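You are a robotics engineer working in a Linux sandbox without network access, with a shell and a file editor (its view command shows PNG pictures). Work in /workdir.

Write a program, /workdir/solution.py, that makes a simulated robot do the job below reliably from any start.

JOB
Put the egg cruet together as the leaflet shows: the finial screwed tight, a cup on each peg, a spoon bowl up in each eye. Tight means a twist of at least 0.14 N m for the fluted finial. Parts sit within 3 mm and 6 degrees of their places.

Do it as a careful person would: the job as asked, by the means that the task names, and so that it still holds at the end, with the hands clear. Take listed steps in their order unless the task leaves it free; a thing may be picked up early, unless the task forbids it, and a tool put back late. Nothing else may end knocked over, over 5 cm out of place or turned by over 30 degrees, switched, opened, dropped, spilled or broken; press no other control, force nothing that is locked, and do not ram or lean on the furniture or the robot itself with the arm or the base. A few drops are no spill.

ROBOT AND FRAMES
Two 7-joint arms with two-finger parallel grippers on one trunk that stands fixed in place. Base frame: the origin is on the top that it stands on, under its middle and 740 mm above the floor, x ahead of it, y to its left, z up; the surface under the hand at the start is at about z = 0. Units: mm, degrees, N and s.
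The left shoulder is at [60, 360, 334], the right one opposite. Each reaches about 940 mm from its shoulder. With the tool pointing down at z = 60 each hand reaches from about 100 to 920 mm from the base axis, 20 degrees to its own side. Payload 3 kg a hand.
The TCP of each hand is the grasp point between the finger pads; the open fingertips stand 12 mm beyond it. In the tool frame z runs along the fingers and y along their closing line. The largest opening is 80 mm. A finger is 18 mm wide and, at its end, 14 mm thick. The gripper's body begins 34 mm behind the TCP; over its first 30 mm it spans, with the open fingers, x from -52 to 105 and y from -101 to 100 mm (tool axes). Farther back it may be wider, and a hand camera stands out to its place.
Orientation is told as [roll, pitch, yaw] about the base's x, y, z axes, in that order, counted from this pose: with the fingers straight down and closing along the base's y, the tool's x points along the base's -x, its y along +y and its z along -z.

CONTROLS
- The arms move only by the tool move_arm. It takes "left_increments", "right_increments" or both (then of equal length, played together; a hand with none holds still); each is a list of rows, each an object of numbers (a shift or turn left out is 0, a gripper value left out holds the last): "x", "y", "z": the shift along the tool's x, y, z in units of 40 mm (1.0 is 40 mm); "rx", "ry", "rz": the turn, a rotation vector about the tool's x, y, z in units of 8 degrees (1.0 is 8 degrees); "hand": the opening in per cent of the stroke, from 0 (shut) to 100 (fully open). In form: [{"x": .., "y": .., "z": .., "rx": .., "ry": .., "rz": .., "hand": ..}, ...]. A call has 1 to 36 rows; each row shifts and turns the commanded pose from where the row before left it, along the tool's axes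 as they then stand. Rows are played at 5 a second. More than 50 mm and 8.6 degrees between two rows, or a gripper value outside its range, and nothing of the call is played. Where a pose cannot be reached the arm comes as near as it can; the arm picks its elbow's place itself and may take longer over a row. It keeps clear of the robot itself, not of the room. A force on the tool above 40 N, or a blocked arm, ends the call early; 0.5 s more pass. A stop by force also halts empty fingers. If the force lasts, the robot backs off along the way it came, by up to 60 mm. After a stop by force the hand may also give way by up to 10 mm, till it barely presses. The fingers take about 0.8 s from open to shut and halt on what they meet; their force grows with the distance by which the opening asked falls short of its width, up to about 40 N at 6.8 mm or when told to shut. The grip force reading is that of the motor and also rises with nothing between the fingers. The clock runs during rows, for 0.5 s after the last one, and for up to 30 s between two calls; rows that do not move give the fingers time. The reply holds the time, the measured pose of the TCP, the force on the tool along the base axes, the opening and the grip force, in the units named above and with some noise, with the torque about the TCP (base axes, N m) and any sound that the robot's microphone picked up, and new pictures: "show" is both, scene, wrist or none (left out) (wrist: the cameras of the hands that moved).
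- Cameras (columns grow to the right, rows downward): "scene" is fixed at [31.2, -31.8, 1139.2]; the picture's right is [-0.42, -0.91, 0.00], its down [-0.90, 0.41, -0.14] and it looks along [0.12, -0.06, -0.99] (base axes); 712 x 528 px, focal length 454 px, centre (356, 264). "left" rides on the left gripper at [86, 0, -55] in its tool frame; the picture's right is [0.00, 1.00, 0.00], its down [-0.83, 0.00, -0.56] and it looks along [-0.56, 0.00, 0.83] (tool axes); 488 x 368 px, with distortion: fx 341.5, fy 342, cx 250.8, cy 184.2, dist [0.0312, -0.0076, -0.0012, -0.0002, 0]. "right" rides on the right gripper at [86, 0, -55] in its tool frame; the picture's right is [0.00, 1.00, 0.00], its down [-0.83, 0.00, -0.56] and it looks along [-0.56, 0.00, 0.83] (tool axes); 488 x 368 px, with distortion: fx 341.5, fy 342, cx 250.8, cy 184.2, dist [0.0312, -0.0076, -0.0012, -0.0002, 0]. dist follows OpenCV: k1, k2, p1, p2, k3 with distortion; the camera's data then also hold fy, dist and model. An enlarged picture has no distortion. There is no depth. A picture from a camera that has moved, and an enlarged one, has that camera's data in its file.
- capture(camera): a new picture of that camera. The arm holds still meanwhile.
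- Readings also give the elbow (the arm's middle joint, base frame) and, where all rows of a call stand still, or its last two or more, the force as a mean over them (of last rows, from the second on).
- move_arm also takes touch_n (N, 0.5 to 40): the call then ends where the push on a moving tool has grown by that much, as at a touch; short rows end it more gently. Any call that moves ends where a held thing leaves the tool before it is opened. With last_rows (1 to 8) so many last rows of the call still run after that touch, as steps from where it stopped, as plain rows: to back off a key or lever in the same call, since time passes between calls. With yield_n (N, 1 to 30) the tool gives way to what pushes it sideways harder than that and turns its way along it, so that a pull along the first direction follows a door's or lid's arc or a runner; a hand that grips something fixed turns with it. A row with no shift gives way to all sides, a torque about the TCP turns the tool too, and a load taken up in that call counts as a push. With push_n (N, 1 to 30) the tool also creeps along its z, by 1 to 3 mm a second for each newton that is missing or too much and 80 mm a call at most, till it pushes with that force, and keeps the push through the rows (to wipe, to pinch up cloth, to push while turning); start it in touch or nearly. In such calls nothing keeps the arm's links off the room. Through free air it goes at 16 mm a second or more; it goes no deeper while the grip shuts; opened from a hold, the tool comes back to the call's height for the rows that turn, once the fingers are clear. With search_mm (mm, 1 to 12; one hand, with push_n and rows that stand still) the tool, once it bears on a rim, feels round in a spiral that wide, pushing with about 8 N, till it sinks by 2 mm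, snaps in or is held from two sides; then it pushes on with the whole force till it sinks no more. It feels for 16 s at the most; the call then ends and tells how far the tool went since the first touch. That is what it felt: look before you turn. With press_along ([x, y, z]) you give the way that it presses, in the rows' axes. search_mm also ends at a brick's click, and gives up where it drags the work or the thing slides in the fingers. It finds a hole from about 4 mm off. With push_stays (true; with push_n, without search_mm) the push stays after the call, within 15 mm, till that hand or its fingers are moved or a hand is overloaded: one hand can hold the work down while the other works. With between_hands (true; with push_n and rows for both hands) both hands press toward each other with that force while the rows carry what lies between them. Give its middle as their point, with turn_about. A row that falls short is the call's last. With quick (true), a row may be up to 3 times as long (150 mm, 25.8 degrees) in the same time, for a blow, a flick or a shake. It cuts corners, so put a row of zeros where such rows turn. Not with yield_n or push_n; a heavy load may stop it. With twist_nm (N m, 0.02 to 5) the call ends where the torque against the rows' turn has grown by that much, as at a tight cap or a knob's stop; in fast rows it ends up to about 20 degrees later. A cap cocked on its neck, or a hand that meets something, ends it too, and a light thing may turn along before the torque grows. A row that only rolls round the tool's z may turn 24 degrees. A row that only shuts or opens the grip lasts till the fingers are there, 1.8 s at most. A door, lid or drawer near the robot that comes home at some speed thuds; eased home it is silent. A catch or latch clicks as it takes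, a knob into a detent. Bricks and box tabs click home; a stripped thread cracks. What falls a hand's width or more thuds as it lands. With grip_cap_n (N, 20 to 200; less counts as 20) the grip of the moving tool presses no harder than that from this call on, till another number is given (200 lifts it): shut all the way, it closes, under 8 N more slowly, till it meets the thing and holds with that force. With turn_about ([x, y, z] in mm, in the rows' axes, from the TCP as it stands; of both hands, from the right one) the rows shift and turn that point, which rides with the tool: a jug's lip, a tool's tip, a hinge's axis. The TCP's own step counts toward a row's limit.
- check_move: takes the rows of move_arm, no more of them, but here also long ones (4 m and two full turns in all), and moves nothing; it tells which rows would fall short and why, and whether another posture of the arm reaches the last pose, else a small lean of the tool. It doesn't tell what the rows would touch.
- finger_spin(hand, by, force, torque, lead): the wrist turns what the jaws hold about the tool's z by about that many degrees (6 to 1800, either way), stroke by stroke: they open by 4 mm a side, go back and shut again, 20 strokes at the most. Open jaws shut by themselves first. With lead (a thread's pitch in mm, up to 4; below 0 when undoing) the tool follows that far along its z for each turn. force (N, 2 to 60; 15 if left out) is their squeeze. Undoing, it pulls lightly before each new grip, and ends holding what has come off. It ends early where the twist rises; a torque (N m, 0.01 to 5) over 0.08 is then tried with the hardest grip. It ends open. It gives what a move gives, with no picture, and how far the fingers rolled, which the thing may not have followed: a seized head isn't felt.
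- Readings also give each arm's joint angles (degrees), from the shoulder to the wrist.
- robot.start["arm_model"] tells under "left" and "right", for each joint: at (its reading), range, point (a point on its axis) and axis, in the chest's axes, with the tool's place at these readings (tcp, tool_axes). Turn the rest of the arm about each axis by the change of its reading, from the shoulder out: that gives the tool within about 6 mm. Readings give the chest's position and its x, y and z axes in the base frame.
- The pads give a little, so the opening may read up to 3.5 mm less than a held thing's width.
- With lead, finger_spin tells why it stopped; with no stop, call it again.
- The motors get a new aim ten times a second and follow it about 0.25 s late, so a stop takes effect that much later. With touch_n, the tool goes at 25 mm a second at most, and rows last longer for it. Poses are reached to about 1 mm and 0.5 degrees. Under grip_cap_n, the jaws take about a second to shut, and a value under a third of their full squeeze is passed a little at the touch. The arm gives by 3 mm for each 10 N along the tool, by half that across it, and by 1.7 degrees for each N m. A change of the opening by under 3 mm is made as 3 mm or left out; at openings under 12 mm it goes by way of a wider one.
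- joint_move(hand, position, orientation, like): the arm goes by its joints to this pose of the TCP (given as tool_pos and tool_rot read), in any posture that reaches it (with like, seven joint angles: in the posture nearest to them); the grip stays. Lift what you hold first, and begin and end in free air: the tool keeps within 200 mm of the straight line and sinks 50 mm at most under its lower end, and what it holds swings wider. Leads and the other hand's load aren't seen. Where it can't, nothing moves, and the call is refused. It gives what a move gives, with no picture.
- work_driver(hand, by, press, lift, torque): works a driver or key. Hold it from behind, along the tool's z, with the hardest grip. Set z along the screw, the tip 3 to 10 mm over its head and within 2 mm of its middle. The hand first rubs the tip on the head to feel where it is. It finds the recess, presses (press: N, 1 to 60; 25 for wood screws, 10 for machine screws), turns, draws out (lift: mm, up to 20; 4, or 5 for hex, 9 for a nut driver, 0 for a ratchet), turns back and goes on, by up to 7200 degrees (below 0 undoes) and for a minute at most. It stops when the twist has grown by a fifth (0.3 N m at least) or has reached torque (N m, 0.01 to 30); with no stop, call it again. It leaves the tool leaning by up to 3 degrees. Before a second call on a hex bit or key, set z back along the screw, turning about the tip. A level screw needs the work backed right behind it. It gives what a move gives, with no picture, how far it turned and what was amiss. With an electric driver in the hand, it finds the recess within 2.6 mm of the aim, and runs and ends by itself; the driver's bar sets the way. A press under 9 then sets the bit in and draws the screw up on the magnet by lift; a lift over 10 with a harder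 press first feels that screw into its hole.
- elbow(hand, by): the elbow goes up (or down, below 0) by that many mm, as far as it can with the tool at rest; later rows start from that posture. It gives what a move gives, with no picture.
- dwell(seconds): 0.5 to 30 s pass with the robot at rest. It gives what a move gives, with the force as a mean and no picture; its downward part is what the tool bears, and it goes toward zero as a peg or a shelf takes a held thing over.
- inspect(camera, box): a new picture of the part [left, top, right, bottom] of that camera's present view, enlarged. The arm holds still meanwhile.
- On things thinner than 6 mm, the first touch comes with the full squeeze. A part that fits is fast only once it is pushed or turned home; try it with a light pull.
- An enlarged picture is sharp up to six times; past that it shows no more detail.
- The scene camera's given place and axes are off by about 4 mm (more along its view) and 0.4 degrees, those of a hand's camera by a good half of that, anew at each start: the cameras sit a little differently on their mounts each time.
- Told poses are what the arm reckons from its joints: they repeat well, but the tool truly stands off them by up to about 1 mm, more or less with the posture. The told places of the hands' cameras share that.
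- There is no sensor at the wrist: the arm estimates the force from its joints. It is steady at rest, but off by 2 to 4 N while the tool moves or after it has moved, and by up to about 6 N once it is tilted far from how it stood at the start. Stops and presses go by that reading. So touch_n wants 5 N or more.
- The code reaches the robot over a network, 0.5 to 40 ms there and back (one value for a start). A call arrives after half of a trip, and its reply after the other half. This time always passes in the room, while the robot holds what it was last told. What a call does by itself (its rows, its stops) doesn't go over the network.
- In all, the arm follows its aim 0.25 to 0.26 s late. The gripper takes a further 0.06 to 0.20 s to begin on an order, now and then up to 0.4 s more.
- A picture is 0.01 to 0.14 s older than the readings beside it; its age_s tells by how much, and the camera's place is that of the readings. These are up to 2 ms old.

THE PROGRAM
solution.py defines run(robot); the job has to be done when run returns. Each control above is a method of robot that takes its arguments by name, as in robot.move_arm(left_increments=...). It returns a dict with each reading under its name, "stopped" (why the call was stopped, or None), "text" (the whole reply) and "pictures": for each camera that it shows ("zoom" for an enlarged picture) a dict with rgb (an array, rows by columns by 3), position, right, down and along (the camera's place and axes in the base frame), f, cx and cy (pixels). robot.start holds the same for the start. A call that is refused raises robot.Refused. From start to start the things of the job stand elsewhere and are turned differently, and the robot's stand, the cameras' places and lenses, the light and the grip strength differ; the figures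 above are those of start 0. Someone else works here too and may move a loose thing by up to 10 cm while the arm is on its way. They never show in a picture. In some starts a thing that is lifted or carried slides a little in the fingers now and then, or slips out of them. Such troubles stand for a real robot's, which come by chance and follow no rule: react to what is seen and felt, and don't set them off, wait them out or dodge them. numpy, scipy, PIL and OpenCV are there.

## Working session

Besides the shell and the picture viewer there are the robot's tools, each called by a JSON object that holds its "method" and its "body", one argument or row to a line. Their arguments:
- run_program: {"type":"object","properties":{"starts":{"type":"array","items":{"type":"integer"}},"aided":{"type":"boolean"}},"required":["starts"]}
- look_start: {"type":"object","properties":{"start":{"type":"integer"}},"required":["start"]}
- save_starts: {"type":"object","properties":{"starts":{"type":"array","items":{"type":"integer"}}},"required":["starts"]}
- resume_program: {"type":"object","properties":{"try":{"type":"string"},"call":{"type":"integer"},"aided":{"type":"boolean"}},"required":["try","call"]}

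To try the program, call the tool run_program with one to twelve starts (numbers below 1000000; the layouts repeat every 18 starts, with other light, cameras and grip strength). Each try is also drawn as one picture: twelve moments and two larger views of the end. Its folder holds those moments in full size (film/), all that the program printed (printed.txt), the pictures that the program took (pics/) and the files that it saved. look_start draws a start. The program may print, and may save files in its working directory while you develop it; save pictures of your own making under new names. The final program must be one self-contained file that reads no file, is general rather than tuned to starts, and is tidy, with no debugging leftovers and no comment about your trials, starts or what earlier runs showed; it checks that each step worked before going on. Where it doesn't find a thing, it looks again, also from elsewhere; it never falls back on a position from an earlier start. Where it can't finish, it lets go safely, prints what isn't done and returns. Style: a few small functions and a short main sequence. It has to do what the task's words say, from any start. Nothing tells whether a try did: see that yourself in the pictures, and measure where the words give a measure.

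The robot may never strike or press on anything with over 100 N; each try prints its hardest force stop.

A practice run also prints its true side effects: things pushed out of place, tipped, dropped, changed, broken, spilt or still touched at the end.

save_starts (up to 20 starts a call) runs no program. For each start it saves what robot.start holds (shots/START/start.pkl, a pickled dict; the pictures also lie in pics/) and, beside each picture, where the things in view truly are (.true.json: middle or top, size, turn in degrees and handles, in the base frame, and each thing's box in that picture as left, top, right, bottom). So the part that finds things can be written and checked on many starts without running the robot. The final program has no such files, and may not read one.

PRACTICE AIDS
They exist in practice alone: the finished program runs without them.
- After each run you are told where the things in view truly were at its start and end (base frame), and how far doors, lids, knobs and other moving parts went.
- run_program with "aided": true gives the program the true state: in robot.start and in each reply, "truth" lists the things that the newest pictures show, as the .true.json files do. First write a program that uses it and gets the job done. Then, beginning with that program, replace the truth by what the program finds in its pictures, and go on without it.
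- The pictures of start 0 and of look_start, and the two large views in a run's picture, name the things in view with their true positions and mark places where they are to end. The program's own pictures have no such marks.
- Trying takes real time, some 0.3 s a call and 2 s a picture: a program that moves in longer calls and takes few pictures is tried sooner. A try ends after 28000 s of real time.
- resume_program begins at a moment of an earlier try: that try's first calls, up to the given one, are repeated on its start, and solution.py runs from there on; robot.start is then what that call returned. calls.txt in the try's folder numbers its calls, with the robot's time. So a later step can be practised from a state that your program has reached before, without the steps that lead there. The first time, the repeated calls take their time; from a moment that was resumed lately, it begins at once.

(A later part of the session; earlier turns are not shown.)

{"method": "run_program", "body": {
  "starts": [198,199,201,202,203,204,205,206,208,211,213,214]
}}

```text
start 198: the program ran to its end; ended at 1614 s after 836 calls; force stops 0; side effects: none; picture: runs/049_start198/film.png
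truly, at the start (base frame, mm): spoon rest middle [450.0, 40.0, 24.0], turned -90.0 degrees; cream column middle [356.0, 79.0, 29.0], turned 113.0 degrees; spoon carrier middle [442.0, -339.0, 17.0], turned -66.0 degrees; black collar middle [97.0, 234.0, 7.0], turned -72.0 degrees; plated egg cup middle [273.0, 243.0, 36.0], turned 65.0 degrees; egg spoon middle [254.0, -365.0, 65.0], turned -90.0 degrees; plated egg cup middle [129.0, 158.0, 27.0], turned 52.0 degrees; egg spoon middle [254.0, -415.0, 65.0], turned -90.0 degrees; plated egg cup middle [438.0, 218.0, 36.0], turned -117.0 degrees; egg spoon middle [254.0, -465.0, 65.0], turned -90.0 degrees; plated egg cup middle [546.0, 273.0, 19.0], turned 4.0 degrees; egg spoon middle [314.0, -366.0, 65.0], turned -90.0 degrees; plated egg cup middle [481.0, 121.0, 36.0], turned 83.0 degrees; egg spoon middle [314.0, -415.0, 65.0], turned -90.0 degrees; plated egg cup middle [364.0, 200.0, 36.0], turned 132.0 degrees; egg spoon middle [314.0, -465.0, 65.0], turned -90.0 degrees
truly, at the end (base frame, mm): spoon rest middle [355.0, -120.0, 40.0], turned -60.0 degrees; cream column middle [354.0, -120.0, 75.0], turned 166.0 degrees; spoon carrier middle [355.0, -119.0, 103.0], turned 27.0 degrees; plated egg cup middle [290.0, -82.0, 52.0], turned 155.0 degrees; egg spoon middle [368.0, -145.0, 101.0], turned 20.0 degrees; plated egg cup middle [289.0, -157.0, 52.0], turned -116.0 degrees; egg spoon middle [325.0, -118.0, 101.0], turned -90.0 degrees; plated egg cup middle [420.0, -158.0, 52.0], turned -133.0 degrees; egg spoon middle [339.0, -144.0, 101.0], turned -30.0 degrees; plated egg cup middle [354.0, -44.0, 52.0], turned -149.0 degrees; egg spoon middle [372.0, -94.0, 101.0], turned 149.0 degrees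; plated egg cup middle [422.0, -82.0, 52.0], turned 38.0 degrees; egg spoon middle [342.0, -93.0, 101.0], turned -149.0 degrees; plated egg cup middle [355.0, -196.0, 52.0], turned 72.0 degrees; egg spoon middle [384.0, -121.0, 101.0], turned 84.0 degrees; fluted finial middle [355.0, -120.0, 146.0], turned 70.0 degrees
Trying anew: the spoon is not in the fingers (opening 0.0 mm)

start 199: the program ran to its end; ended at 1674 s after 880 calls; force stops 0; side effects: none; picture: runs/049_start199/film.png
truly, at the start (base frame, mm): spoon rest middle [450.0, 40.0, 24.0], turned -90.0 degrees; cream column middle [320.0, 46.0, 29.0], turned -151.0 degrees; spoon carrier middle [446.0, -324.0, 17.0], turned -72.0 degrees; black collar middle [89.0, 146.0, 7.0], turned -158.0 degrees; plated egg cup middle [246.0, 224.0, 36.0], turned -100.0 degrees; egg spoon middle [254.0, -365.0, 65.0], turned -90.0 degrees; plated egg cup middle [107.0, 75.0, 27.0], turned 19.0 degrees; egg spoon middle [254.0, -415.0, 65.0], turned -90.0 degrees; plated egg cup middle [366.0, 123.0, 36.0], turned 175.0 degrees; egg spoon middle [254.0, -465.0, 65.0], turned -90.0 degrees; plated egg cup middle [331.0, 237.0, 36.0], turned 89.0 degrees; egg spoon middle [314.0, -366.0, 65.0], turned -90.0 degrees; plated egg cup middle [482.0, 263.0, 36.0], turned -47.0 degrees; egg spoon middle [314.0, -415.0, 65.0], turned -90.0 degrees; plated egg cup middle [400.0, 323.0, 18.0], turned -1.0 degrees; egg spoon middle [314.0, -465.0, 65.0], turned -90.0 degrees
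truly, at the end (base frame, mm): spoon rest middle [355.0, -121.0, 40.0], turned -60.0 degrees; cream column middle [355.0, -121.0, 75.0], turned -61.0 degrees; spoon carrier middle [356.0, -120.0, 103.0], turned 30.0 degrees; plated egg cup middle [356.0, -196.0, 52.0], turned -164.0 degrees; egg spoon middle [370.0, -146.0, 101.0], turned 29.0 degrees; plated egg cup middle [290.0, -82.0, 52.0], turned 109.0 degrees; egg spoon middle [326.0, -120.0, 101.0], turned -91.0 degrees; plated egg cup middle [421.0, -158.0, 52.0], turned 160.0 degrees; egg spoon middle [340.0, -147.0, 101.0], turned -32.0 degrees; plated egg cup middle [289.0, -159.0, 52.0], turned -56.0 degrees; egg spoon middle [370.0, -94.0, 101.0], turned 149.0 degrees; plated egg cup middle [420.0, -83.0, 52.0], turned -47.0 degrees; egg spoon middle [385.0, -121.0, 101.0], turned 88.0 degrees; plated egg cup middle [355.0, -45.0, 52.0], turned 120.0 degrees; egg spoon middle [341.0, -94.0, 101.0], turned -151.0 degrees; fluted finial middle [355.0, -120.0, 146.0], turned -85.0 degrees
Trying anew: the finial is not where it was seen
Trying anew: the left hand did not get through: stopped in row 5 (left hand): the held thing left the tool; the commanded pose is now the measured one

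start 201: the program ran to its end; ended at 1472 s after 800 calls; force stops 0; side effects: none; picture: runs/049_start201/film.png
truly, at the start (base frame, mm): spoon rest middle [450.0, 40.0, 24.0], turned -90.0 degrees; cream column middle [328.0, 49.0, 29.0], turned 47.0 degrees; spoon carrier middle [450.0, -280.0, 17.0], turned -90.0 degrees; black collar middle [186.0, 244.0, 9.0], turned -85.0 degrees; plated egg cup middle [174.0, 2.0, 27.0], turned 109.0 degrees; egg spoon middle [254.0, -365.0, 65.0], turned -90.0 degrees; plated egg cup middle [130.0, 94.0, 27.0], turned -132.0 degrees; egg spoon middle [254.0, -415.0, 65.0], turned -90.0 degrees; plated egg cup middle [350.0, 135.0, 36.0], turned -90.0 degrees; egg spoon middle [254.0, -465.0, 65.0], turned -90.0 degrees; plated egg cup middle [492.0, 197.0, 36.0], turned -163.0 degrees; egg spoon middle [314.0, -366.0, 65.0], turned -90.0 degrees; plated egg cup middle [501.0, 275.0, 36.0], turned -23.0 degrees; egg spoon middle [314.0, -415.0, 65.0], turned -90.0 degrees; plated egg cup middle [417.0, 250.0, 36.0], turned 144.0 degrees; egg spoon middle [314.0, -465.0, 65.0], turned -90.0 degrees
truly, at the end (base frame, mm): spoon rest middle [356.0, -120.0, 40.0], turned -59.0 degrees; cream column middle [355.0, -120.0, 75.0], turned 17.0 degrees; spoon carrier middle [355.0, -120.0, 103.0], turned -89.0 degrees; black collar middle [355.0, -120.0, 118.0], turned 46.0 degrees; plated egg cup middle [355.0, -44.0, 52.0], turned -176.0 degrees; egg spoon middle [370.0, -146.0, 101.0], turned 29.0 degrees; plated egg cup middle [290.0, -82.0, 52.0], turned -27.0 degrees; egg spoon middle [325.0, -120.0, 101.0], turned -90.0 degrees; plated egg cup middle [290.0, -157.0, 52.0], turned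 144.0 degrees; egg spoon middle [341.0, -146.0, 101.0], turned -38.0 degrees; plated egg cup middle [421.0, -157.0, 52.0], turned 174.0 degrees; egg spoon middle [369.0, -94.0, 101.0], turned 150.0 degrees; plated egg cup middle [421.0, -82.0, 52.0], turned -53.0 degrees; egg spoon middle [385.0, -119.0, 101.0], turned 90.0 degrees; plated egg cup middle [355.0, -195.0, 52.0], turned 114.0 degrees; egg spoon middle [339.0, -94.0, 101.0], turned -149.0 degrees
Trying anew: the right hand did not get through: stopped in row 4 (right hand): the held thing left the tool; the commanded pose is now the measured one

start 202: the program ran to its end; ended at 3135 s after 629 calls; force stops 0; side effects: none; picture: runs/049_start202/film.png
truly, at the start (base frame, mm): spoon rest middle [450.0, 40.0, 24.0], turned -90.0 degrees; cream column middle [381.0, 8.0, 29.0], turned -87.0 degrees; spoon carrier middle [462.0, -338.0, 17.0], turned 93.0 degrees; black collar middle [210.0, 96.0, 16.0], turned -118.0 degrees; egg spoon middle [254.0, -365.0, 65.0], turned -90.0 degrees; egg spoon middle [254.0, -415.0, 65.0], turned -90.0 degrees; plated egg cup middle [343.0, 156.0, 36.0], turned -32.0 degrees; egg spoon middle [254.0, -465.0, 65.0], turned -90.0 degrees; plated egg cup middle [550.0, 279.0, 19.0], turned 96.0 degrees; egg spoon middle [314.0, -366.0, 65.0], turned -90.0 degrees; plated egg cup middle [421.0, 151.0, 36.0], turned 42.0 degrees; egg spoon middle [314.0, -415.0, 65.0], turned -90.0 degrees; plated egg cup middle [406.0, 233.0, 36.0], turned 80.0 degrees; egg spoon middle [314.0, -465.0, 65.0], turned -90.0 degrees; fluted finial middle [355.0, -280.0, 29.0], turned -90.0 degrees; cruet leaflet middle [629.0, -106.0, 133.0], turned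 -91.0 degrees
truly, at the end (base frame, mm): spoon rest middle [355.0, -120.0, 40.0], turned -70.0 degrees; cream column middle [355.0, -120.0, 75.0], turned -77.0 degrees; spoon carrier middle [355.0, -120.0, 103.0], turned -156.0 degrees; plated egg cup middle [267.0, 186.0, 36.0], turned 126.0 degrees; egg spoon middle [254.0, -365.0, 65.0], turned -90.0 degrees; egg spoon middle [254.0, -415.0, 65.0], turned -90.0 degrees; plated egg cup middle [343.0, 156.0, 36.0], turned -32.0 degrees; egg spoon middle [254.0, -465.0, 65.0], turned -90.0 degrees; plated egg cup middle [550.0, 279.0, 19.0], turned 96.0 degrees; egg spoon middle [314.0, -366.0, 65.0], turned -90.0 degrees; plated egg cup middle [421.0, 151.0, 36.0], turned 42.0 degrees; egg spoon middle [314.0, -415.0, 65.0], turned -90.0 degrees; plated egg cup middle [406.0, 233.0, 36.0], turned 80.0 degrees; egg spoon middle [314.0, -465.0, 65.0], turned -90.0 degrees; fluted finial middle [355.0, -280.0, 29.0], turned -90.0 degrees
Trying anew: the carrier is not seen in its place
Trying anew: no loose carrier was found
Trying anew: no loose carrier was found
Trying anew: no loose carrier was found
Trying anew: no loose carrier was found
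Trying anew: no loose carrier was found
Trying anew: no loose carrier was found
Giving up: no loose carrier was found. Not done: placing the carrier, placing the collar, placing the finial, tightening the finial, placing the cups, placing the spoons.

start 203: the program ran to its end; ended at 1754 s after 927 calls; force stops 0; side effects: none; picture: runs/049_start203/film.png
truly, at the start (base frame, mm): spoon rest middle [450.0, 140.0, 24.0], turned -90.0 degrees; cream column middle [488.0, 55.0, 29.0], turned -43.0 degrees; spoon carrier middle [429.0, -236.0, 17.0], turned 88.0 degrees; black collar middle [155.0, 238.0, 7.0], turned -164.0 degrees; plated egg cup middle [284.0, 187.0, 36.0], turned 31.0 degrees; egg spoon middle [254.0, -265.0, 65.0], turned -90.0 degrees; plated egg cup middle [269.0, 360.0, 36.0], turned -165.0 degrees; egg spoon middle [254.0, -315.0, 65.0], turned -90.0 degrees; plated egg cup middle [549.0, 223.0, 18.0], turned -94.0 degrees; egg spoon middle [254.0, -365.0, 65.0], turned -90.0 degrees; plated egg cup middle [334.0, 292.0, 36.0], turned -176.0 degrees; egg spoon middle [314.0, -266.0, 65.0], turned -90.0 degrees; plated egg cup middle [400.0, 280.0, 36.0], turned 34.0 degrees; egg spoon middle [314.0, -315.0, 65.0], turned -90.0 degrees; plated egg cup middle [402.0, 355.0, 36.0], turned -178.0 degrees; egg spoon middle [314.0, -365.0, 65.0], turned -90.0 degrees
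truly, at the end (base frame, mm): spoon rest middle [355.0, -20.0, 40.0], turned -60.0 degrees; cream column middle [355.0, -19.0, 75.0], turned -105.0 degrees; spoon carrier middle [355.0, -19.0, 103.0], turned 32.0 degrees; black collar middle [355.0, -19.0, 118.0], turned -44.0 degrees; plated egg cup middle [290.0, -58.0, 52.0], turned -111.0 degrees; egg spoon middle [371.0, -45.0, 101.0], turned 32.0 degrees; plated egg cup middle [290.0, 19.0, 52.0], turned -25.0 degrees; egg spoon middle [325.0, -20.0, 101.0], turned -90.0 degrees; plated egg cup middle [420.0, -58.0, 52.0], turned 66.0 degrees; egg spoon middle [341.0, -45.0, 101.0], turned -30.0 degrees; plated egg cup middle [421.0, 17.0, 52.0], turned -160.0 degrees; egg spoon middle [369.0, 7.0, 101.0], turned 151.0 degrees; plated egg cup middle [355.0, -96.0, 52.0], turned -11.0 degrees; egg spoon middle [385.0, -18.0, 101.0], turned 90.0 degrees; plated egg cup middle [355.0, 55.0, 52.0], turned -111.0 degrees; egg spoon middle [339.0, 6.0, 101.0], turned -149.0 degrees
Trying anew: the left hand did not get through: stopped in row 7 (left hand): the held thing left the tool; the commanded pose is now the measured one
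Trying anew: the right hand did not get through: stopped in row 5 (right hand): the held thing left the tool; the commanded pose is now the measured one

start 204: the program ran to its end; ended at 1516 s after 809 calls; force stops 0; side effects: none; picture: runs/049_start204/film.png
truly, at the start (base frame, mm): spoon rest middle [450.0, 40.0, 24.0], turned -90.0 degrees; cream column middle [375.0, 68.0, 29.0], turned -19.0 degrees; spoon carrier middle [434.0, -321.0, 17.0], turned -151.0 degrees; black collar middle [274.0, 7.0, 16.0], turned 8.0 degrees; plated egg cup middle [214.0, 45.0, 36.0], turned -30.0 degrees; egg spoon middle [254.0, -365.0, 65.0], turned -90.0 degrees; plated egg cup middle [244.0, 266.0, 36.0], turned -77.0 degrees; egg spoon middle [254.0, -415.0, 65.0], turned -90.0 degrees; plated egg cup middle [374.0, 324.0, 19.0], turned -10.0 degrees; egg spoon middle [254.0, -465.0, 65.0], turned -90.0 degrees; plated egg cup middle [350.0, 220.0, 36.0], turned -90.0 degrees; egg spoon middle [314.0, -366.0, 65.0], turned -90.0 degrees; plated egg cup middle [476.0, 325.0, 19.0], turned 3.0 degrees; egg spoon middle [314.0, -415.0, 65.0], turned -90.0 degrees; plated egg cup middle [535.0, 177.0, 19.0], turned -77.0 degrees; egg spoon middle [314.0, -465.0, 65.0], turned -90.0 degrees
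truly, at the end (base frame, mm): spoon rest middle [355.0, -119.0, 40.0], turned -121.0 degrees; cream column middle [355.0, -119.0, 75.0], turned -16.0 degrees; spoon carrier middle [355.0, -119.0, 103.0], turned -146.0 degrees; black collar middle [354.0, -119.0, 118.0], turned 32.0 degrees; plated egg cup middle [354.0, -196.0, 52.0], turned -28.0 degrees; egg spoon middle [372.0, -143.0, 101.0], turned 30.0 degrees; plated egg cup middle [289.0, -81.0, 52.0], turned 27.0 degrees; egg spoon middle [325.0, -120.0, 101.0], turned -92.0 degrees; plated egg cup middle [421.0, -83.0, 52.0], turned 27.0 degrees; egg spoon middle [342.0, -146.0, 101.0], turned -29.0 degrees; plated egg cup middle [420.0, -157.0, 52.0], turned -108.0 degrees; egg spoon middle [367.0, -92.0, 101.0], turned 148.0 degrees; plated egg cup middle [355.0, -44.0, 52.0], turned 156.0 degrees; egg spoon middle [384.0, -116.0, 101.0], turned 88.0 degrees; plated egg cup middle [289.0, -157.0, 52.0], turned 0.0 degrees; egg spoon middle [337.0, -94.0, 101.0], turned -149.0 degrees
Trying anew: the cup is not where it was seen

start 205: the program ran to its end; ended at 1553 s after 793 calls; force stops 0; side effects: none; picture: runs/049_start205/film.png
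truly, at the start (base frame, mm): spoon rest middle [450.0, 40.0, 24.0], turned -90.0 degrees; cream column middle [349.0, 55.0, 29.0], turned 83.0 degrees; spoon carrier middle [476.0, -336.0, 17.0], turned -87.0 degrees; black collar middle [119.0, -1.0, 7.0], turned 44.0 degrees; plated egg cup middle [137.0, 74.0, 27.0], turned -62.0 degrees; egg spoon middle [254.0, -365.0, 65.0], turned -90.0 degrees; egg spoon middle [254.0, -415.0, 65.0], turned -90.0 degrees; plated egg cup middle [549.0, 173.0, 18.0], turned -88.0 degrees; egg spoon middle [254.0, -465.0, 65.0], turned -90.0 degrees; egg spoon middle [314.0, -366.0, 65.0], turned -90.0 degrees; plated egg cup middle [398.0, 155.0, 36.0], turned -13.0 degrees; egg spoon middle [314.0, -415.0, 65.0], turned -90.0 degrees; plated egg cup middle [488.0, 316.0, 19.0], turned -39.0 degrees; egg spoon middle [314.0, -465.0, 65.0], turned -90.0 degrees; fluted finial middle [325.0, -315.0, 22.0], turned 85.0 degrees; cruet leaflet middle [630.0, -120.0, 133.0], turned -90.0 degrees
truly, at the end (base frame, mm): spoon rest middle [355.0, -119.0, 40.0], turned -73.0 degrees; cream column middle [355.0, -119.0, 75.0], turned 69.0 degrees; spoon carrier middle [355.0, -120.0, 103.0], turned 30.0 degrees; plated egg cup middle [290.0, -82.0, 52.0], turned 45.0 degrees; egg spoon middle [371.0, -145.0, 101.0], turned 31.0 degrees; plated egg cup middle [355.0, -196.0, 52.0], turned 46.0 degrees; egg spoon middle [326.0, -119.0, 101.0], turned -90.0 degrees; plated egg cup middle [290.0, -157.0, 52.0], turned 0.0 degrees; egg spoon middle [341.0, -145.0, 101.0], turned -29.0 degrees; plated egg cup middle [420.0, -157.0, 52.0], turned -85.0 degrees; egg spoon middle [370.0, -93.0, 101.0], turned 147.0 degrees; plated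 egg cup middle [420.0, -83.0, 52.0], turned -43.0 degrees; egg spoon middle [385.0, -120.0, 101.0], turned 90.0 degrees; plated egg cup middle [355.0, -45.0, 52.0], turned 79.0 degrees; egg spoon middle [341.0, -94.0, 101.0], turned -149.0 degrees; fluted finial middle [355.0, -120.0, 146.0], turned 20.0 degrees

start 206: the program ran to its end; ended at 1413 s after 743 calls; force stops 0; side effects: none; picture: runs/049_start206/film.png
truly, at the start (base frame, mm): spoon rest middle [450.0, 140.0, 24.0], turned -90.0 degrees; cream column middle [330.0, 148.0, 29.0], turned -144.0 degrees; spoon carrier middle [472.0, -210.0, 17.0], turned 3.0 degrees; black collar middle [257.0, 199.0, 16.0], turned -81.0 degrees; plated egg cup middle [166.0, 137.0, 27.0], turned 26.0 degrees; egg spoon middle [254.0, -265.0, 65.0], turned -90.0 degrees; plated egg cup middle [245.0, 356.0, 36.0], turned -147.0 degrees; egg spoon middle [254.0, -315.0, 65.0], turned -90.0 degrees; plated egg cup middle [354.0, 212.0, 36.0], turned 171.0 degrees; egg spoon middle [254.0, -365.0, 65.0], turned -90.0 degrees; plated egg cup middle [394.0, 354.0, 36.0], turned 174.0 degrees; egg spoon middle [314.0, -266.0, 65.0], turned -90.0 degrees; plated egg cup middle [487.0, 235.0, 36.0], turned 130.0 degrees; egg spoon middle [314.0, -315.0, 65.0], turned -90.0 degrees; plated egg cup middle [536.0, 261.0, 19.0], turned 51.0 degrees; egg spoon middle [314.0, -365.0, 65.0], turned -90.0 degrees
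truly, at the end (base frame, mm): spoon rest middle [354.0, -20.0, 40.0], turned -60.0 degrees; cream column middle [355.0, -20.0, 75.0], turned -174.0 degrees; spoon carrier middle [355.0, -20.0, 103.0], turned 151.0 degrees; black collar middle [355.0, -20.0, 118.0], turned -5.0 degrees; plated egg cup middle [290.0, -58.0, 52.0], turned -107.0 degrees; egg spoon middle [370.0, -47.0, 101.0], turned 19.0 degrees; plated egg cup middle [289.0, 19.0, 52.0], turned -13.0 degrees; egg spoon middle [325.0, -21.0, 101.0], turned -90.0 degrees; plated egg cup middle [421.0, 17.0, 52.0], turned -159.0 degrees; egg spoon middle [340.0, -46.0, 101.0], turned -30.0 degrees; plated egg cup middle [420.0, -58.0, 52.0], turned 129.0 degrees; egg spoon middle [371.0, 6.0, 101.0], turned 150.0 degrees; plated egg cup middle [355.0, -96.0, 52.0], turned 24.0 degrees; egg spoon middle [384.0, -20.0, 101.0], turned 89.0 degrees; plated egg cup middle [355.0, 55.0, 52.0], turned -118.0 degrees; egg spoon middle [340.0, 6.0, 101.0], turned -150.0 degrees

start 208: the program ran to its end; ended at 1563 s after 778 calls; force stops 0; side effects: none; picture: runs/049_start208/film.png
truly, at the start (base frame, mm): spoon rest middle [450.0, 40.0, 24.0], turned -90.0 degrees; cream column middle [378.0, 28.0, 29.0], turned -173.0 degrees; spoon carrier middle [418.0, -302.0, 17.0], turned 13.0 degrees; black collar middle [274.0, 72.0, 16.0], turned 51.0 degrees; plated egg cup middle [171.0, 209.0, 19.0], turned -165.0 degrees; egg spoon middle [254.0, -365.0, 65.0], turned -90.0 degrees; plated egg cup middle [215.0, 256.0, 36.0], turned 26.0 degrees; egg spoon middle [254.0, -415.0, 65.0], turned -90.0 degrees; plated egg cup middle [454.0, 163.0, 36.0], turned -167.0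 degrees; egg spoon middle [254.0, -465.0, 65.0], turned -90.0 degrees; plated egg cup middle [323.0, 218.0, 36.0], turned 104.0 degrees; egg spoon middle [314.0, -366.0, 65.0], turned -90.0 degrees; plated egg cup middle [396.0, 233.0, 36.0], turned -84.0 degrees; egg spoon middle [314.0, -415.0, 65.0], turned -90.0 degrees; plated egg cup middle [483.0, 242.0, 36.0], turned -159.0 degrees; egg spoon middle [314.0, -465.0, 65.0], turned -90.0 degrees
truly, at the end (base frame, mm): spoon rest middle [355.0, -120.0, 40.0], turned -74.0 degrees; cream column middle [355.0, -119.0, 75.0], turned -153.0 degrees; spoon carrier middle [355.0, -119.0, 103.0], turned 91.0 degrees; plated egg cup middle [290.0, -158.0, 52.0], turned 108.0 degrees; egg spoon middle [370.0, -145.0, 101.0], turned 31.0 degrees; plated egg cup middle [354.0, -43.0, 52.0], turned 161.0 degrees; egg spoon middle [325.0, -120.0, 101.0], turned -89.0 degrees; plated egg cup middle [421.0, -158.0, 52.0], turned 178.0 degrees; egg spoon middle [340.0, -145.0, 101.0], turned -29.0 degrees; plated egg cup middle [420.0, -83.0, 52.0], turned 179.0 degrees; egg spoon middle [369.0, -93.0, 101.0], turned 150.0 degrees; plated egg cup middle [355.0, -195.0, 52.0], turned -55.0 degrees; egg spoon middle [385.0, -119.0, 101.0], turned 90.0 degrees; plated egg cup middle [289.0, -81.0, 52.0], turned -173.0 degrees; egg spoon middle [339.0, -94.0, 101.0], turned -148.0 degrees; fluted finial middle [355.0, -120.0, 146.0], turned 15.0 degrees

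start 211: the program ran to its end; ended at 1796 s after 886 calls; force stops 0; side effects: none; picture: runs/049_start211/film.png
truly, at the start (base frame, mm): spoon rest middle [450.0, 140.0, 24.0], turned -90.0 degrees; cream column middle [328.0, 162.0, 29.0], turned 162.0 degrees; spoon carrier middle [463.0, -214.0, 17.0], turned 31.0 degrees; black collar middle [286.0, 371.0, 16.0], turned -107.0 degrees; plated egg cup middle [172.0, 95.0, 27.0], turned -56.0 degrees; egg spoon middle [254.0, -265.0, 65.0], turned -90.0 degrees; egg spoon middle [254.0, -315.0, 65.0], turned -90.0 degrees; plated egg cup middle [333.0, 248.0, 36.0], turned -72.0 degrees; egg spoon middle [254.0, -365.0, 65.0], turned -90.0 degrees; plated egg cup middle [428.0, 379.0, 36.0], turned 168.0 degrees; egg spoon middle [314.0, -266.0, 65.0], turned -90.0 degrees; plated egg cup middle [406.0, 239.0, 36.0], turned -171.0 degrees; egg spoon middle [314.0, -315.0, 65.0], turned -90.0 degrees; plated egg cup middle [576.0, 400.0, 19.0], turned -48.0 degrees; egg spoon middle [314.0, -365.0, 65.0], turned -90.0 degrees; fluted finial middle [381.0, -178.0, 22.0], turned 63.0 degrees
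truly, at the end (base frame, mm): spoon rest middle [355.0, -19.0, 40.0], turned -73.0 degrees; cream column middle [355.0, -19.0, 75.0], turned -140.0 degrees; spoon carrier middle [356.0, -20.0, 103.0], turned 91.0 degrees; black collar middle [355.0, -20.0, 118.0], turned 164.0 degrees; plated egg cup middle [289.0, 19.0, 52.0], turned 48.0 degrees; egg spoon middle [371.0, -46.0, 101.0], turned 28.0 degrees; plated egg cup middle [289.0, -58.0, 52.0], turned -56.0 degrees; egg spoon middle [326.0, -21.0, 101.0], turned -91.0 degrees; plated egg cup middle [356.0, 57.0, 52.0], turned -27.0 degrees; egg spoon middle [341.0, -46.0, 101.0], turned -30.0 degrees; plated egg cup middle [421.0, -57.0, 52.0], turned 137.0 degrees; plated egg cup middle [421.0, 19.0, 52.0], turned -156.0 degrees; egg spoon middle [386.0, -19.0, 101.0], turned 90.0 degrees; plated egg cup middle [355.0, -95.0, 52.0], turned -12.0 degrees; egg spoon middle [340.0, 6.0, 101.0], turned -149.0 degrees; fluted finial middle [355.0, -20.0, 146.0], turned -22.0 degrees
Trying anew: the carrier is not where it was seen
Trying anew: the left hand did not get through: out of reach

start 213: the program ran to its end; ended at 1576 s after 812 calls; force stops 0; side effects: none; picture: runs/049_start213/film.png
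truly, at the start (base frame, mm): spoon rest middle [450.0, 240.0, 24.0], turned -90.0 degrees; cream column middle [321.0, 215.0, 29.0], turned -36.0 degrees; spoon carrier middle [466.0, -106.0, 17.0], turned -76.0 degrees; black collar middle [115.0, 207.0, 7.0], turned -137.0 degrees; plated egg cup middle [258.0, 522.0, 18.0], turned -4.0 degrees; egg spoon middle [254.0, -165.0, 65.0], turned -90.0 degrees; plated egg cup middle [231.0, 312.0, 36.0], turned 177.0 degrees; egg spoon middle [254.0, -215.0, 65.0], turned -90.0 degrees; plated egg cup middle [318.0, 306.0, 36.0], turned -93.0 degrees; egg spoon middle [254.0, -265.0, 65.0], turned -90.0 degrees; plated egg cup middle [497.0, 525.0, 19.0], turned 90.0 degrees; egg spoon middle [314.0, -166.0, 65.0], turned -90.0 degrees; plated egg cup middle [426.0, 317.0, 36.0], turned -163.0 degrees; egg spoon middle [314.0, -215.0, 65.0], turned -90.0 degrees; plated egg cup middle [471.0, 408.0, 36.0], turned -177.0 degrees; egg spoon middle [314.0, -265.0, 65.0], turned -90.0 degrees
truly, at the end (base frame, mm): spoon rest middle [355.0, 80.0, 40.0], turned -60.0 degrees; cream column middle [355.0, 81.0, 75.0], turned -149.0 degrees; spoon carrier middle [356.0, 80.0, 103.0], turned 148.0 degrees; black collar middle [355.0, 80.0, 118.0], turned -137.0 degrees; plated egg cup middle [420.0, 42.0, 52.0], turned 40.0 degrees; egg spoon middle [370.0, 54.0, 101.0], turned 29.0 degrees; plated egg cup middle [289.0, 119.0, 52.0], turned -2.0 degrees; egg spoon middle [325.0, 81.0, 101.0], turned -91.0 degrees; plated egg cup middle [355.0, 156.0, 52.0], turned -18.0 degrees; egg spoon middle [340.0, 55.0, 101.0], turned -30.0 degrees; plated egg cup middle [354.0, 4.0, 52.0], turned 135.0 degrees; egg spoon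 middle [372.0, 105.0, 101.0], turned 150.0 degrees; plated egg cup middle [290.0, 42.0, 52.0], turned 101.0 degrees; egg spoon middle [385.0, 79.0, 101.0], turned 90.0 degrees; plated egg cup middle [420.0, 118.0, 52.0], turned 153.0 degrees; egg spoon middle [341.0, 106.0, 101.0], turned -150.0 degrees
Trying anew: the column is not where it was seen

start 214: the program ran to its end; ended at 1606 s after 846 calls; force stops 0; side effects: none; picture: runs/049_start214/film.png
truly, at the start (base frame, mm): spoon rest middle [450.0, 40.0, 24.0], turned -90.0 degrees; cream column middle [502.0, -253.0, 29.0], turned -71.0 degrees; spoon carrier middle [433.0, -321.0, 17.0], turned -180.0 degrees; egg spoon middle [254.0, -365.0, 65.0], turned -90.0 degrees; plated egg cup middle [252.0, 265.0, 36.0], turned 81.0 degrees; egg spoon middle [254.0, -415.0, 65.0], turned -90.0 degrees; plated egg cup middle [395.0, 182.0, 36.0], turned -179.0 degrees; egg spoon middle [254.0, -465.0, 65.0], turned -90.0 degrees; plated egg cup middle [365.0, 263.0, 36.0], turned 27.0 degrees; egg spoon middle [314.0, -366.0, 65.0], turned -90.0 degrees; plated egg cup middle [479.0, 210.0, 36.0], turned -84.0 degrees; egg spoon middle [314.0, -415.0, 65.0], turned -90.0 degrees; plated egg cup middle [451.0, 330.0, 19.0], turned 174.0 degrees; egg spoon middle [314.0, -465.0, 65.0], turned -90.0 degrees; fluted finial middle [501.0, -32.0, 22.0], turned 144.0 degrees; cruet leaflet middle [630.0, -120.0, 133.0], turned -90.0 degrees
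truly, at the end (base frame, mm): spoon rest middle [355.0, -120.0, 40.0], turned -60.0 degrees; cream column middle [355.0, -119.0, 75.0], turned 161.0 degrees; spoon carrier middle [356.0, -120.0, 103.0], turned -89.0 degrees; plated egg cup middle [290.0, -158.0, 52.0], turned -37.0 degrees; egg spoon middle [326.0, -120.0, 101.0], turned -90.0 degrees; plated egg cup middle [421.0, -81.0, 52.0], turned 141.0 degrees; egg spoon middle [341.0, -146.0, 101.0], turned -30.0 degrees; plated egg cup middle [421.0, -157.0, 52.0], turned 4.0 degrees; egg spoon middle [371.0, -146.0, 101.0], turned 30.0 degrees; plated egg cup middle [354.0, -196.0, 52.0], turned -48.0 degrees; egg spoon middle [340.0, -94.0, 101.0], turned -149.0 degrees; plated egg cup middle [289.0, -81.0, 52.0], turned -98.0 degrees; egg spoon middle [371.0, -94.0, 101.0], turned 150.0 degrees; plated egg cup middle [354.0, -44.0, 52.0], turned -96.0 degrees; egg spoon middle [385.0, -119.0, 101.0], turned 91.0 degrees; fluted finial middle [355.0, -120.0, 146.0], turned 52.0 degrees
Trying anew: the cup is not where it was seen
```

```bash
cd /workdir; grep -n "carrier" runs/049_start202/log.txt | head -14 | cut -c1-190; grep -A3 "see_held carrier" runs/049_start202/log.txt | cut -c1-190 | head -8; grep "calibrate" runs/049_start202/log.txt | cut -c1-120; echo == 198; grep -B9 -A6 "spoon is not in the fingers" runs/049_start198/log.txt | cut -c1-190; echo == swings; grep -h "swing_to" runs/049_start*/log.txt | cut -c1-140 | head -12; grep -c "swing_to" runs/049_start*/log.txt | tr '\n' ' '
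```

```text
7:[55 114s] identify [ 458. -348.] -> ('carrier', [461.9, -337.2, 17.0], 0) cpu 3
32:[175 330s] choose_plan carrier [ 462. -337.   17.] left cost 1.9 | (460 -336 25) yaw 152 tilt 30 -> (354 -121 111) yaw -89 tilt 29 cpu 1
33:[176 330s]   sees carrier d [-0.1 -0.3  0.   0.  -0.  -0. ] share 0.76 shown 1.00 ev 371 (461.8 -337.5 9.0) ln 0.0
36:[188 350s]   see_held carrier d [-1.  -0.1  3.2 -1.2 -0.5  1.1] share 0.40 shown 0.70 ev 28 (355.5 -118.5 150.1) ln 0.6
39:[195 360s]   seen_in_seat carrier d [-1.2 -0.8 -0.1  0.1 -0.1 -1.2] share 0.23 shown 1.00 ev -109 (354.9 -118.5 95.4) ln 0.1
40:[199 366s]   seen_in_seat carrier d [-1.1 -0.2 -0.  -0.2  0.3 -1.9] share 0.26 shown 1.00 ev -80 (355.3 -118.8 95.5) ln 0.4
41:[204 374s]   seen_in_seat carrier d [-0.5 -0.5  0.  -0.2  0.1 -2.1] share 0.28 shown 1.00 ev -62 (354.7 -119.3 95.5) ln 0.2
42:[208 382s]   seen_in_seat carrier d [-1.1 -0.2  0.   0.1  0.2 -2.4] share 0.32 shown 1.00 ev -29 (355.3 -118.9 95.5) ln 0.2
43:[208 382s] drop [('carrier', [355.0, -120.0, 103.0])] cpu 0
44:[208 382s] !! Trying anew: the carrier is not seen in its place
45:[315 995s] !! Trying anew: no loose carrier was found
46:[367 1351s] !! Trying anew: no loose carrier was found
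47:[418 1607s] !! Trying anew: no loose carrier was found
48:[470 1963s] !! Trying anew: no loose carrier was found
[188 350s]   see_held carrier d [-1.  -0.1  3.2 -1.2 -0.5  1.1] share 0.40 shown 0.70 ev 28 (355.5 -118.5 150.1) ln 0.6
[192 357s]   * move_arm row 12 (left hand): changed by as much as was asked;   [355.7, -122.5, 114.9] F [-1.1, 0.7, 0.2] gap 70.2
[192 357s] lower True dz 2.4 cpu 0
[195 360s]   seen_in_seat carrier d [-1.2 -0.8 -0.1  0.1 -0.1 -1.2] share 0.23 shown 1.00 ev -109 (354.9 -118.5 95.4) ln 0.1
[20 35s] calibrate [ 1.5  0.7 -0.5 -0.1  0.1  0. ] (355.4 -120.6 9.0) ln 0.0 cpu 4
[38 74s] calibrate [ 3.3  0.9  5.6  0.2  0.1 -0. ] (354.5 -119.2 9.0) ln 0.0 cpu 4
== 198
[621 1244s] ways_to_socket [0.04 0.4 ] seen [-0.06  0.49] cpu 2
[623 1248s]   usual d [-0.  -0.  -0.   0.  -0.1  0. ] share 0.72 ev 15
[623 1248s]   see_held spoon d [-0.  -0.5  0.   0.5 -0.2  5.9] share 0.65 shown 0.47 ev 16 (372.6 -92.8 98.6) ln 0.5
[623 1248s]   ways_to_socket eye d [ 1.5  0.5  0.  -0.  -0.  -0. ] share 0.70 shown 0.57 ev 21 (371.6 -92.6 95.5) ln 0.0
[623 1248s] ways_to_socket [-0.69  0.51] seen [-0.78  0.56] cpu 3
[628 1258s]   seen_in_seat bowl d [-1.  -0.4  0.  -1.7 -0.  -1.1] share 0.85 shown 1.00 ev 24 (368.8 -91.2 45.5) ln 1.7
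[634 1272s] choose_plan spoon [ 314. -414.   64.] left cost 1.3 | (315 -412 113) yaw 90 tilt 29 -> (384 -120 178) yaw -89 tilt 29 cpu 1
[636 1273s]   sees bowl d [ 0.3  0.   0.   0.  -0.8 -0.2] share 0.74 shown 1.00 ev 17 (314.9 -414.1 9.0) ln 0.8
[644 1287s]   * move_arm row 5 (left hand): the held thing left the tool;   [314.4, -412.5, 160.5] F [0.1, 0.7, -0.3] gap 0.0
[644 1287s] !! Trying anew: the spoon is not in the fingers (opening 0.0 mm)
[647 1291s] drop [('spoon', [314.0, -414.0, 111.0])] cpu 0
[652 1296s]   sees bowl d [ 0.3  0.2 -0.  -2.5  3.3 -0.2] share 0.18 shown 1.00 ev -8 (313.5 -364.7 9.0) ln 4.2
[663 1328s] choose_plan spoon [ 314. -464.   64.] right cost 2.5 | (316 -464 109) yaw 0 tilt 45 -> (383 -119 173) yaw -179 tilt 45 cpu 5
[665 1329s]   sees bowl d [-0.8 -0.1 -0.  -0.1 -1.2 -0.2] share 0.79 shown 1.00 ev 25 (313.9 -464.2 9.0) ln 1.2
[673 1342s] take gap 18.0 cpu 0
[677 1349s]   usual d [-0.4  0.2  1.2  0.2 -0.9  0.2] share 0.76 ev 26
== swings
runs/049_start198/log.txt:0 runs/049_start199/log.txt:0 runs/049_start201/log.txt:0 runs/049_start202/log.txt:0 runs/049_start203/log.txt:0 runs/049_start204/log.txt:0 runs/049_start205/log.txt:0 runs/049_start206/log.txt:0 runs/049_start208/log.txt:0 runs/049_start211/log.txt:0 runs/049_start213/log.txt:0 runs/049_start214/log.txt:0 
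```

```bash
cd /workdir && cat build.sh && cat src/l_job.py
```

```text
#!/bin/bash
# usage: build.sh [extra files]; src/*.py then the extras
cd /workdir; python3 - "$@" <<'PY'
import glob,sys
parts=[open(f).read().strip('\n') for f in sorted(glob.glob('src/*.py'))+sys.argv[1:]]
open('solution.py','w').write('\n\n\n'.join(parts)+'\n')
PY
python3 -m py_compile solution.py


# ---------------------------------------------------------------- the job

STACK = ("rest", "column", "carrier", "collar", "finial")
SEATED_SHARE = {"rest": 0.25, "column": 0.4, "carrier": 0.4, "collar": 0.5, "finial": 0.37, "cup": 0.47, "bowl": 0.52}
THREAD, PITCH, TORQUES = 7.0, 1.25, (0.2, 0.2, 0.2, 0.2, 0.17, 0.17, 0.15)


def free_seats(cell, kind):
    """The frames in which a part of this kind is still to be let go."""
    stand = cell.scene.one("stand").frame
    if kind in STACK:
        below = sum(SHAPES[part].height for part in STACK[:STACK.index(kind)])
        seats = [stand @ shift(z=TRAY_FLOOR + below + THREAD * (kind == "finial"))]
    elif kind == "cup":
        seats = [stand @ peg @ shift(z=TRAY_FLOOR) for peg in PEGS]
    else:
        depth = SHAPES["rest"].height + SHAPES["column"].height - DISH_FLOOR
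        seats = [raised(cell.scene.one("carrier").frame, -depth) @ eye @ turn("z", 180) for eye in EYES]
    taken = [thing.seat for thing in cell.scene.all(kind) if thing.seat is not None]
    return [seat for seat in seats if all(np.linalg.norm((seat - other)[:2, 3]) > 12 for other in taken)]


def make_room(cell, thing, goals, bound):
    """Lay the thing where it is better to take, or else put aside the neighbour that is most in the way."""
    scene, cost = cell.scene, partial(cost_if, cell.scene, cell.hands, thing, goals)
    moves = [(thing, [spot for spot in clearings(scene, thing) if thing.overturned or cost(thing, spot, 4) < 4])]
    movable = scene.loose(*RESTING) + scene.all("cup") * scene.on_tray(thing)
    without = {other: cost(other, shift(z=-500)) for other in movable
               if 0 < apart(other.frame, thing.frame) < 170 and not other.put_aside}
    neighbours = sorted(without, key=lambda other: (without[other], apart(other.frame, thing.frame)))
    for mover, frames in moves + [(other, clearings(scene, other)) for other in neighbours if without[other] <= bound]:
        if plan := frames and choose_plan(cell, [mover], frames, bound, all_grips(mover)):
            take(cell, plan)
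            mover.put_aside = True
            return set_down(cell, plan.hand, frames)


def choices(cell, kind):
    """Lists of goals to plan for, in turn; spoons go far from the right arm first."""
    goals = [raised(seat, SLIDES.get(kind, 0)) for seat in free_seats(cell, kind)]
    goals.sort(key=lambda goal: -np.linalg.norm(goal[:3, 3] - cell.hands[1].chain.shoulder))
    return [[goal] for goal in goals] if kind == "spoon" else [goals]


def fetch(cell, kind):
    """Find a loose part of this kind and pick it up; gives the place that the grip was chosen for."""
    scene = cell.scene
    for bound in (7, 7, *[np.inf] * 4):
        cell.search()
        if not scene.loose(kind):
            cell.survey()
        if not scene.loose(kind):
            raise Trouble(f"no loose {kind} was found")
        things = list(filter(scene.on_tray, scene.loose(kind))) or scene.loose(kind)
        first = min(things, key=lambda thing: (not thing.lies, -round(thing.middle[0] / 30), -thing.middle[1]))
        if kind != "spoon":
            with suppress(NoWay):
                cell.look_over(first.middle)
        if first in scene.things:
            things = sorted(set(things) & set(scene.things), key=lambda thing: apart(thing.frame, first.frame))
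            for goals in choices(cell, kind):
                if plan := choose_plan(cell, things, goals, bound):
                    take(cell, plan)
                    return plan.place.tool @ plan.hold
            make_room(cell, first, sum(choices(cell, kind), []), bound)
    raise Trouble(f"the {kind} could not be taken")


def seen_in_seat(cell, hand, thing, seat):
    """Look whether the part stands in this seat; if so, enter it there."""
    thing.frame, kind, swing = (seat, "bowl", 5) if thing.kind == "spoon" else (seat, thing.kind, 0)
    view, pivot = cell.close_up(hand, thing, 10), seat @ shift(z=58 if swing else 0)
    spans, slack = (2, 2, 0, swing, swing, 3 * swing), (2, 2, 0.5, 0.5 + swing, 0.5 + swing, 5 + swing)
    fit = locate([view], SHAPES[kind], seat, pivot, spans, slack)
    if fit.share < SEATED_SHARE[kind] or fit.shown < 0.3:
        return False
    thing.seat = seat
    if thing.kind == "carrier":
        thing.frame = shift(*seat[:3, 3]) @ turn("z", heading(fit.frame[:, 0]))
    return True


def check_seated(cell, thing, seat):
    """Make sure that the part stands in its seat, if need be from other sides; else forget it."""
    outward = heading(seat[:3, 3] - cell.scene.one("stand").frame[:3, 3]) if thing.kind not in STACK else 180
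    for side in (None, outward, outward + 60, outward - 60):
        with suppress(NoWay):
            hand = cell.active if side is None else cell.go_and_view(
                apply(seat, thing.shape.height / 2 * UP), 260, slants=(40, 25), sides=(side, side + 20, side - 20))
            if seen_in_seat(cell, hand, thing, seat):
                return
    cell.scene.drop(thing)
    raise Trouble(f"the {thing.kind} is not seen in its place")


def recover(cell):
    """After trouble: lay down what is still held, get clear, and see whether what slipped fell into its seat."""
    hand, thing = cell.active, cell.active.held
    if thing and gripped(hand):
        return set_down(cell, hand, clearings(cell.scene, thing))
    if thing:
        thing.frame, hand.held = hand.tool @ hand.hold, None
        hand.grip(max(hand.gap + 6, hand.held_by.released))
    hand.move(raised(hand.tool, np.clip(220 - hand.tool[2, 3], 0, 100)), stride=20)
    cell.open_up(hand)
    if (easy := stop_at(hand, hand.tool)).cost < np.inf:
        hand.untangle(easy.angles)
    if thing:
        seats = free_seats(cell, thing.kind)
        under = [seat for seat in seats if np.linalg.norm((seat - thing.frame)[:2, 3]) < 10]
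        check_seated(cell, thing, under[0]) if under else cell.scene.drop(thing)


def put_in_place(cell, kind):
    """Take one part of this kind, unless it is in the hand already, to a free seat."""
    if not free_seats(cell, kind):
        return
    planned = None if cell.active.held else fetch(cell, kind)
    hand, thing, seats = cell.active, cell.active.held, free_seats(cell, kind)
    if thing.kind != kind:
        raise Trouble(f"the {thing.kind} is still in the hand")
    if kind == "spoon":
        seats = seats if planned is None else [min(seats, key=lambda seat: apart(seat, planned))]
        top = cell.scene.one("carrier").frame[2, 3] + SHAPES["eye"].height
        seat = seat_spoon(cell, hand, seats, SHAPES["eye"], top)
    else:
        seat = seat_on_pin(cell, hand, seats, BOARD_TOP + (PEG_TOP if kind == "cup" else ROD_TOP))
    check_seated(cell, thing, seat)
    if not free_seats(cell, kind):
        for mistaken in cell.scene.loose(kind):
            cell.scene.drop(mistaken)


def persist(cell, step, *arguments, tries=8):
    """Do a step, and try it anew after trouble."""
    for left in reversed(range(tries)):
        try:
            return step(cell, *arguments)
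        except Exception as trouble:
            if not left:
                raise
            print(f"Trying anew: {trouble}")
            with suppress(Exception):
                recover(cell)


def fill(cell, kind):
    """Put parts of this kind in place until none of their seats is free."""
    for _ in range(COUNTS[kind] + 4):
        persist(cell, put_in_place, kind)
    if free_seats(cell, kind):
        raise Trouble(f"a place for a {kind} is still empty")


def spin_finial(cell, degrees, torque):
    """Turn the finial by its flutes; tells whether that torque was reached."""
    finial, (grip,) = cell.scene.one("finial"), GRIPS["finial"]
    tools = [frame @ grip.frames[0] @ shift(z=2) @ DOWN for frame in alike("finial", [finial.frame])]
    for hand in 2 * sorted(cell.hands, key=lambda hand: hand is not cell.active):
        stop = best_stop(hand, cell.scene.space(), tools, grip.open)
        if stop.tool is not None and cell.approach(hand, stop, 45, 200, grip.open):
            break
    else:
        raise NoWay("the finial is out of reach")
    hand.go(stop.tool, stride=20, touch_n=8)
    hand.settle(stop.tool)
    hand.grip(0, 200)
    if abs(hand.gap - grip.width) > 3.5:
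        raise Trouble("the finial is not between the fingers")
    lead = float(np.copysign(PITCH, degrees))
    hand.read(cell.robot.finger_spin(hand=hand.side, by=degrees, force=15, torque=torque, lead=lead))
    hand.aim, tight = hand.tool, "rose to the torque" in (hand.reply["stopped"] or "")
    sunk = np.clip((finial.seat - finial.frame + stop.tool - hand.tool)[2, 3], 0, THREAD)
    finial.frame = raised(finial.seat, -sunk)
    hand.grip(grip.open)
    hand.go(raised(hand.tool, HOVER), stride=15)
    return tight


def finial_gap(cell):
    """Look from the side how far the finial stands over the collar, and how the carrier is turned."""
    finial, carrier = cell.scene.one("finial"), cell.scene.one("carrier")
    hand, middle = cell.go_and_view(finial.middle, 240, slants=(45, 35)), raised(finial.seat, -THREAD / 2)
    view = hand.look(np.vstack([apply(thing.frame, thing.shape.hull) for thing in (finial, carrier)]), 8)
    fit = locate([view], finial.shape, middle, middle, (0, 0, 5, 0, 0, 0), (0.3, 0.3, 8, 0.3, 0.3, 0))
    hide(view, cell.scene.all("collar", "finial"), 0.5)
    turned = locate([view], carrier.shape, carrier.frame, carrier.frame, (0, 0, 0, 0, 0, 28), (0.7, 0.7, 0.5, 0, 0, 20))
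    if turned.share > LEAST_SHARE["carrier"] - 0.1:
        carrier.frame = shift(*carrier.frame[:3, 3]) @ turn("z", heading(turned.frame[:, 0]))
    return (fit.frame - finial.seat)[2, 3] + THREAD


def tighten(cell):
    """Screw the finial down until it takes the torque; where it binds too high up, ease it back first."""
    finial = cell.scene.one("finial")
    for torque in TORQUES:
        if spin_finial(cell, 1500, torque):
            if min(finial_gap(cell), THREAD - apart(finial.frame, finial.seat)) < 2.5:
                finial.frame = raised(finial.seat, -THREAD)
                return
            spin_finial(cell, -400, 0.3)
    raise Trouble("the finial is not tight")


def get_clear(cell):
    """Empty the hand, on a free spot or else right below, and take it out of the way."""
    hand = cell.active
    for _ in range(2):
        with suppress(Exception):
            if hand.held:
                recover(cell)
    with suppress(Exception):
        if hand.held:
            hand.move(raised(hand.tool, -hand.tool[2, 3]), stride=10, touch_n=6)
            let_go(cell, hand)
        hand.move(raised(hand.tool, np.clip(220 - hand.tool[2, 3], 0, 200)), stride=20)
        cell.park(hand)


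def run(robot):
    cell = Cell(robot)
    steps = {"finding the parts": partial(persist, cell, Cell.set_up),
             **{f"placing the {kind}": partial(fill, cell, kind) for kind in STACK},
             "tightening the finial": partial(persist, cell, tighten),
             **{f"placing the {kind}s": partial(fill, cell, kind) for kind in ("cup", "spoon")}}
    try:
        for name in list(steps):
            steps[name]()
            del steps[name]
    except Exception as trouble:
        print(f"Giving up: {trouble}. Not done: {', '.join(steps)}.")
    get_clear(cell)
```

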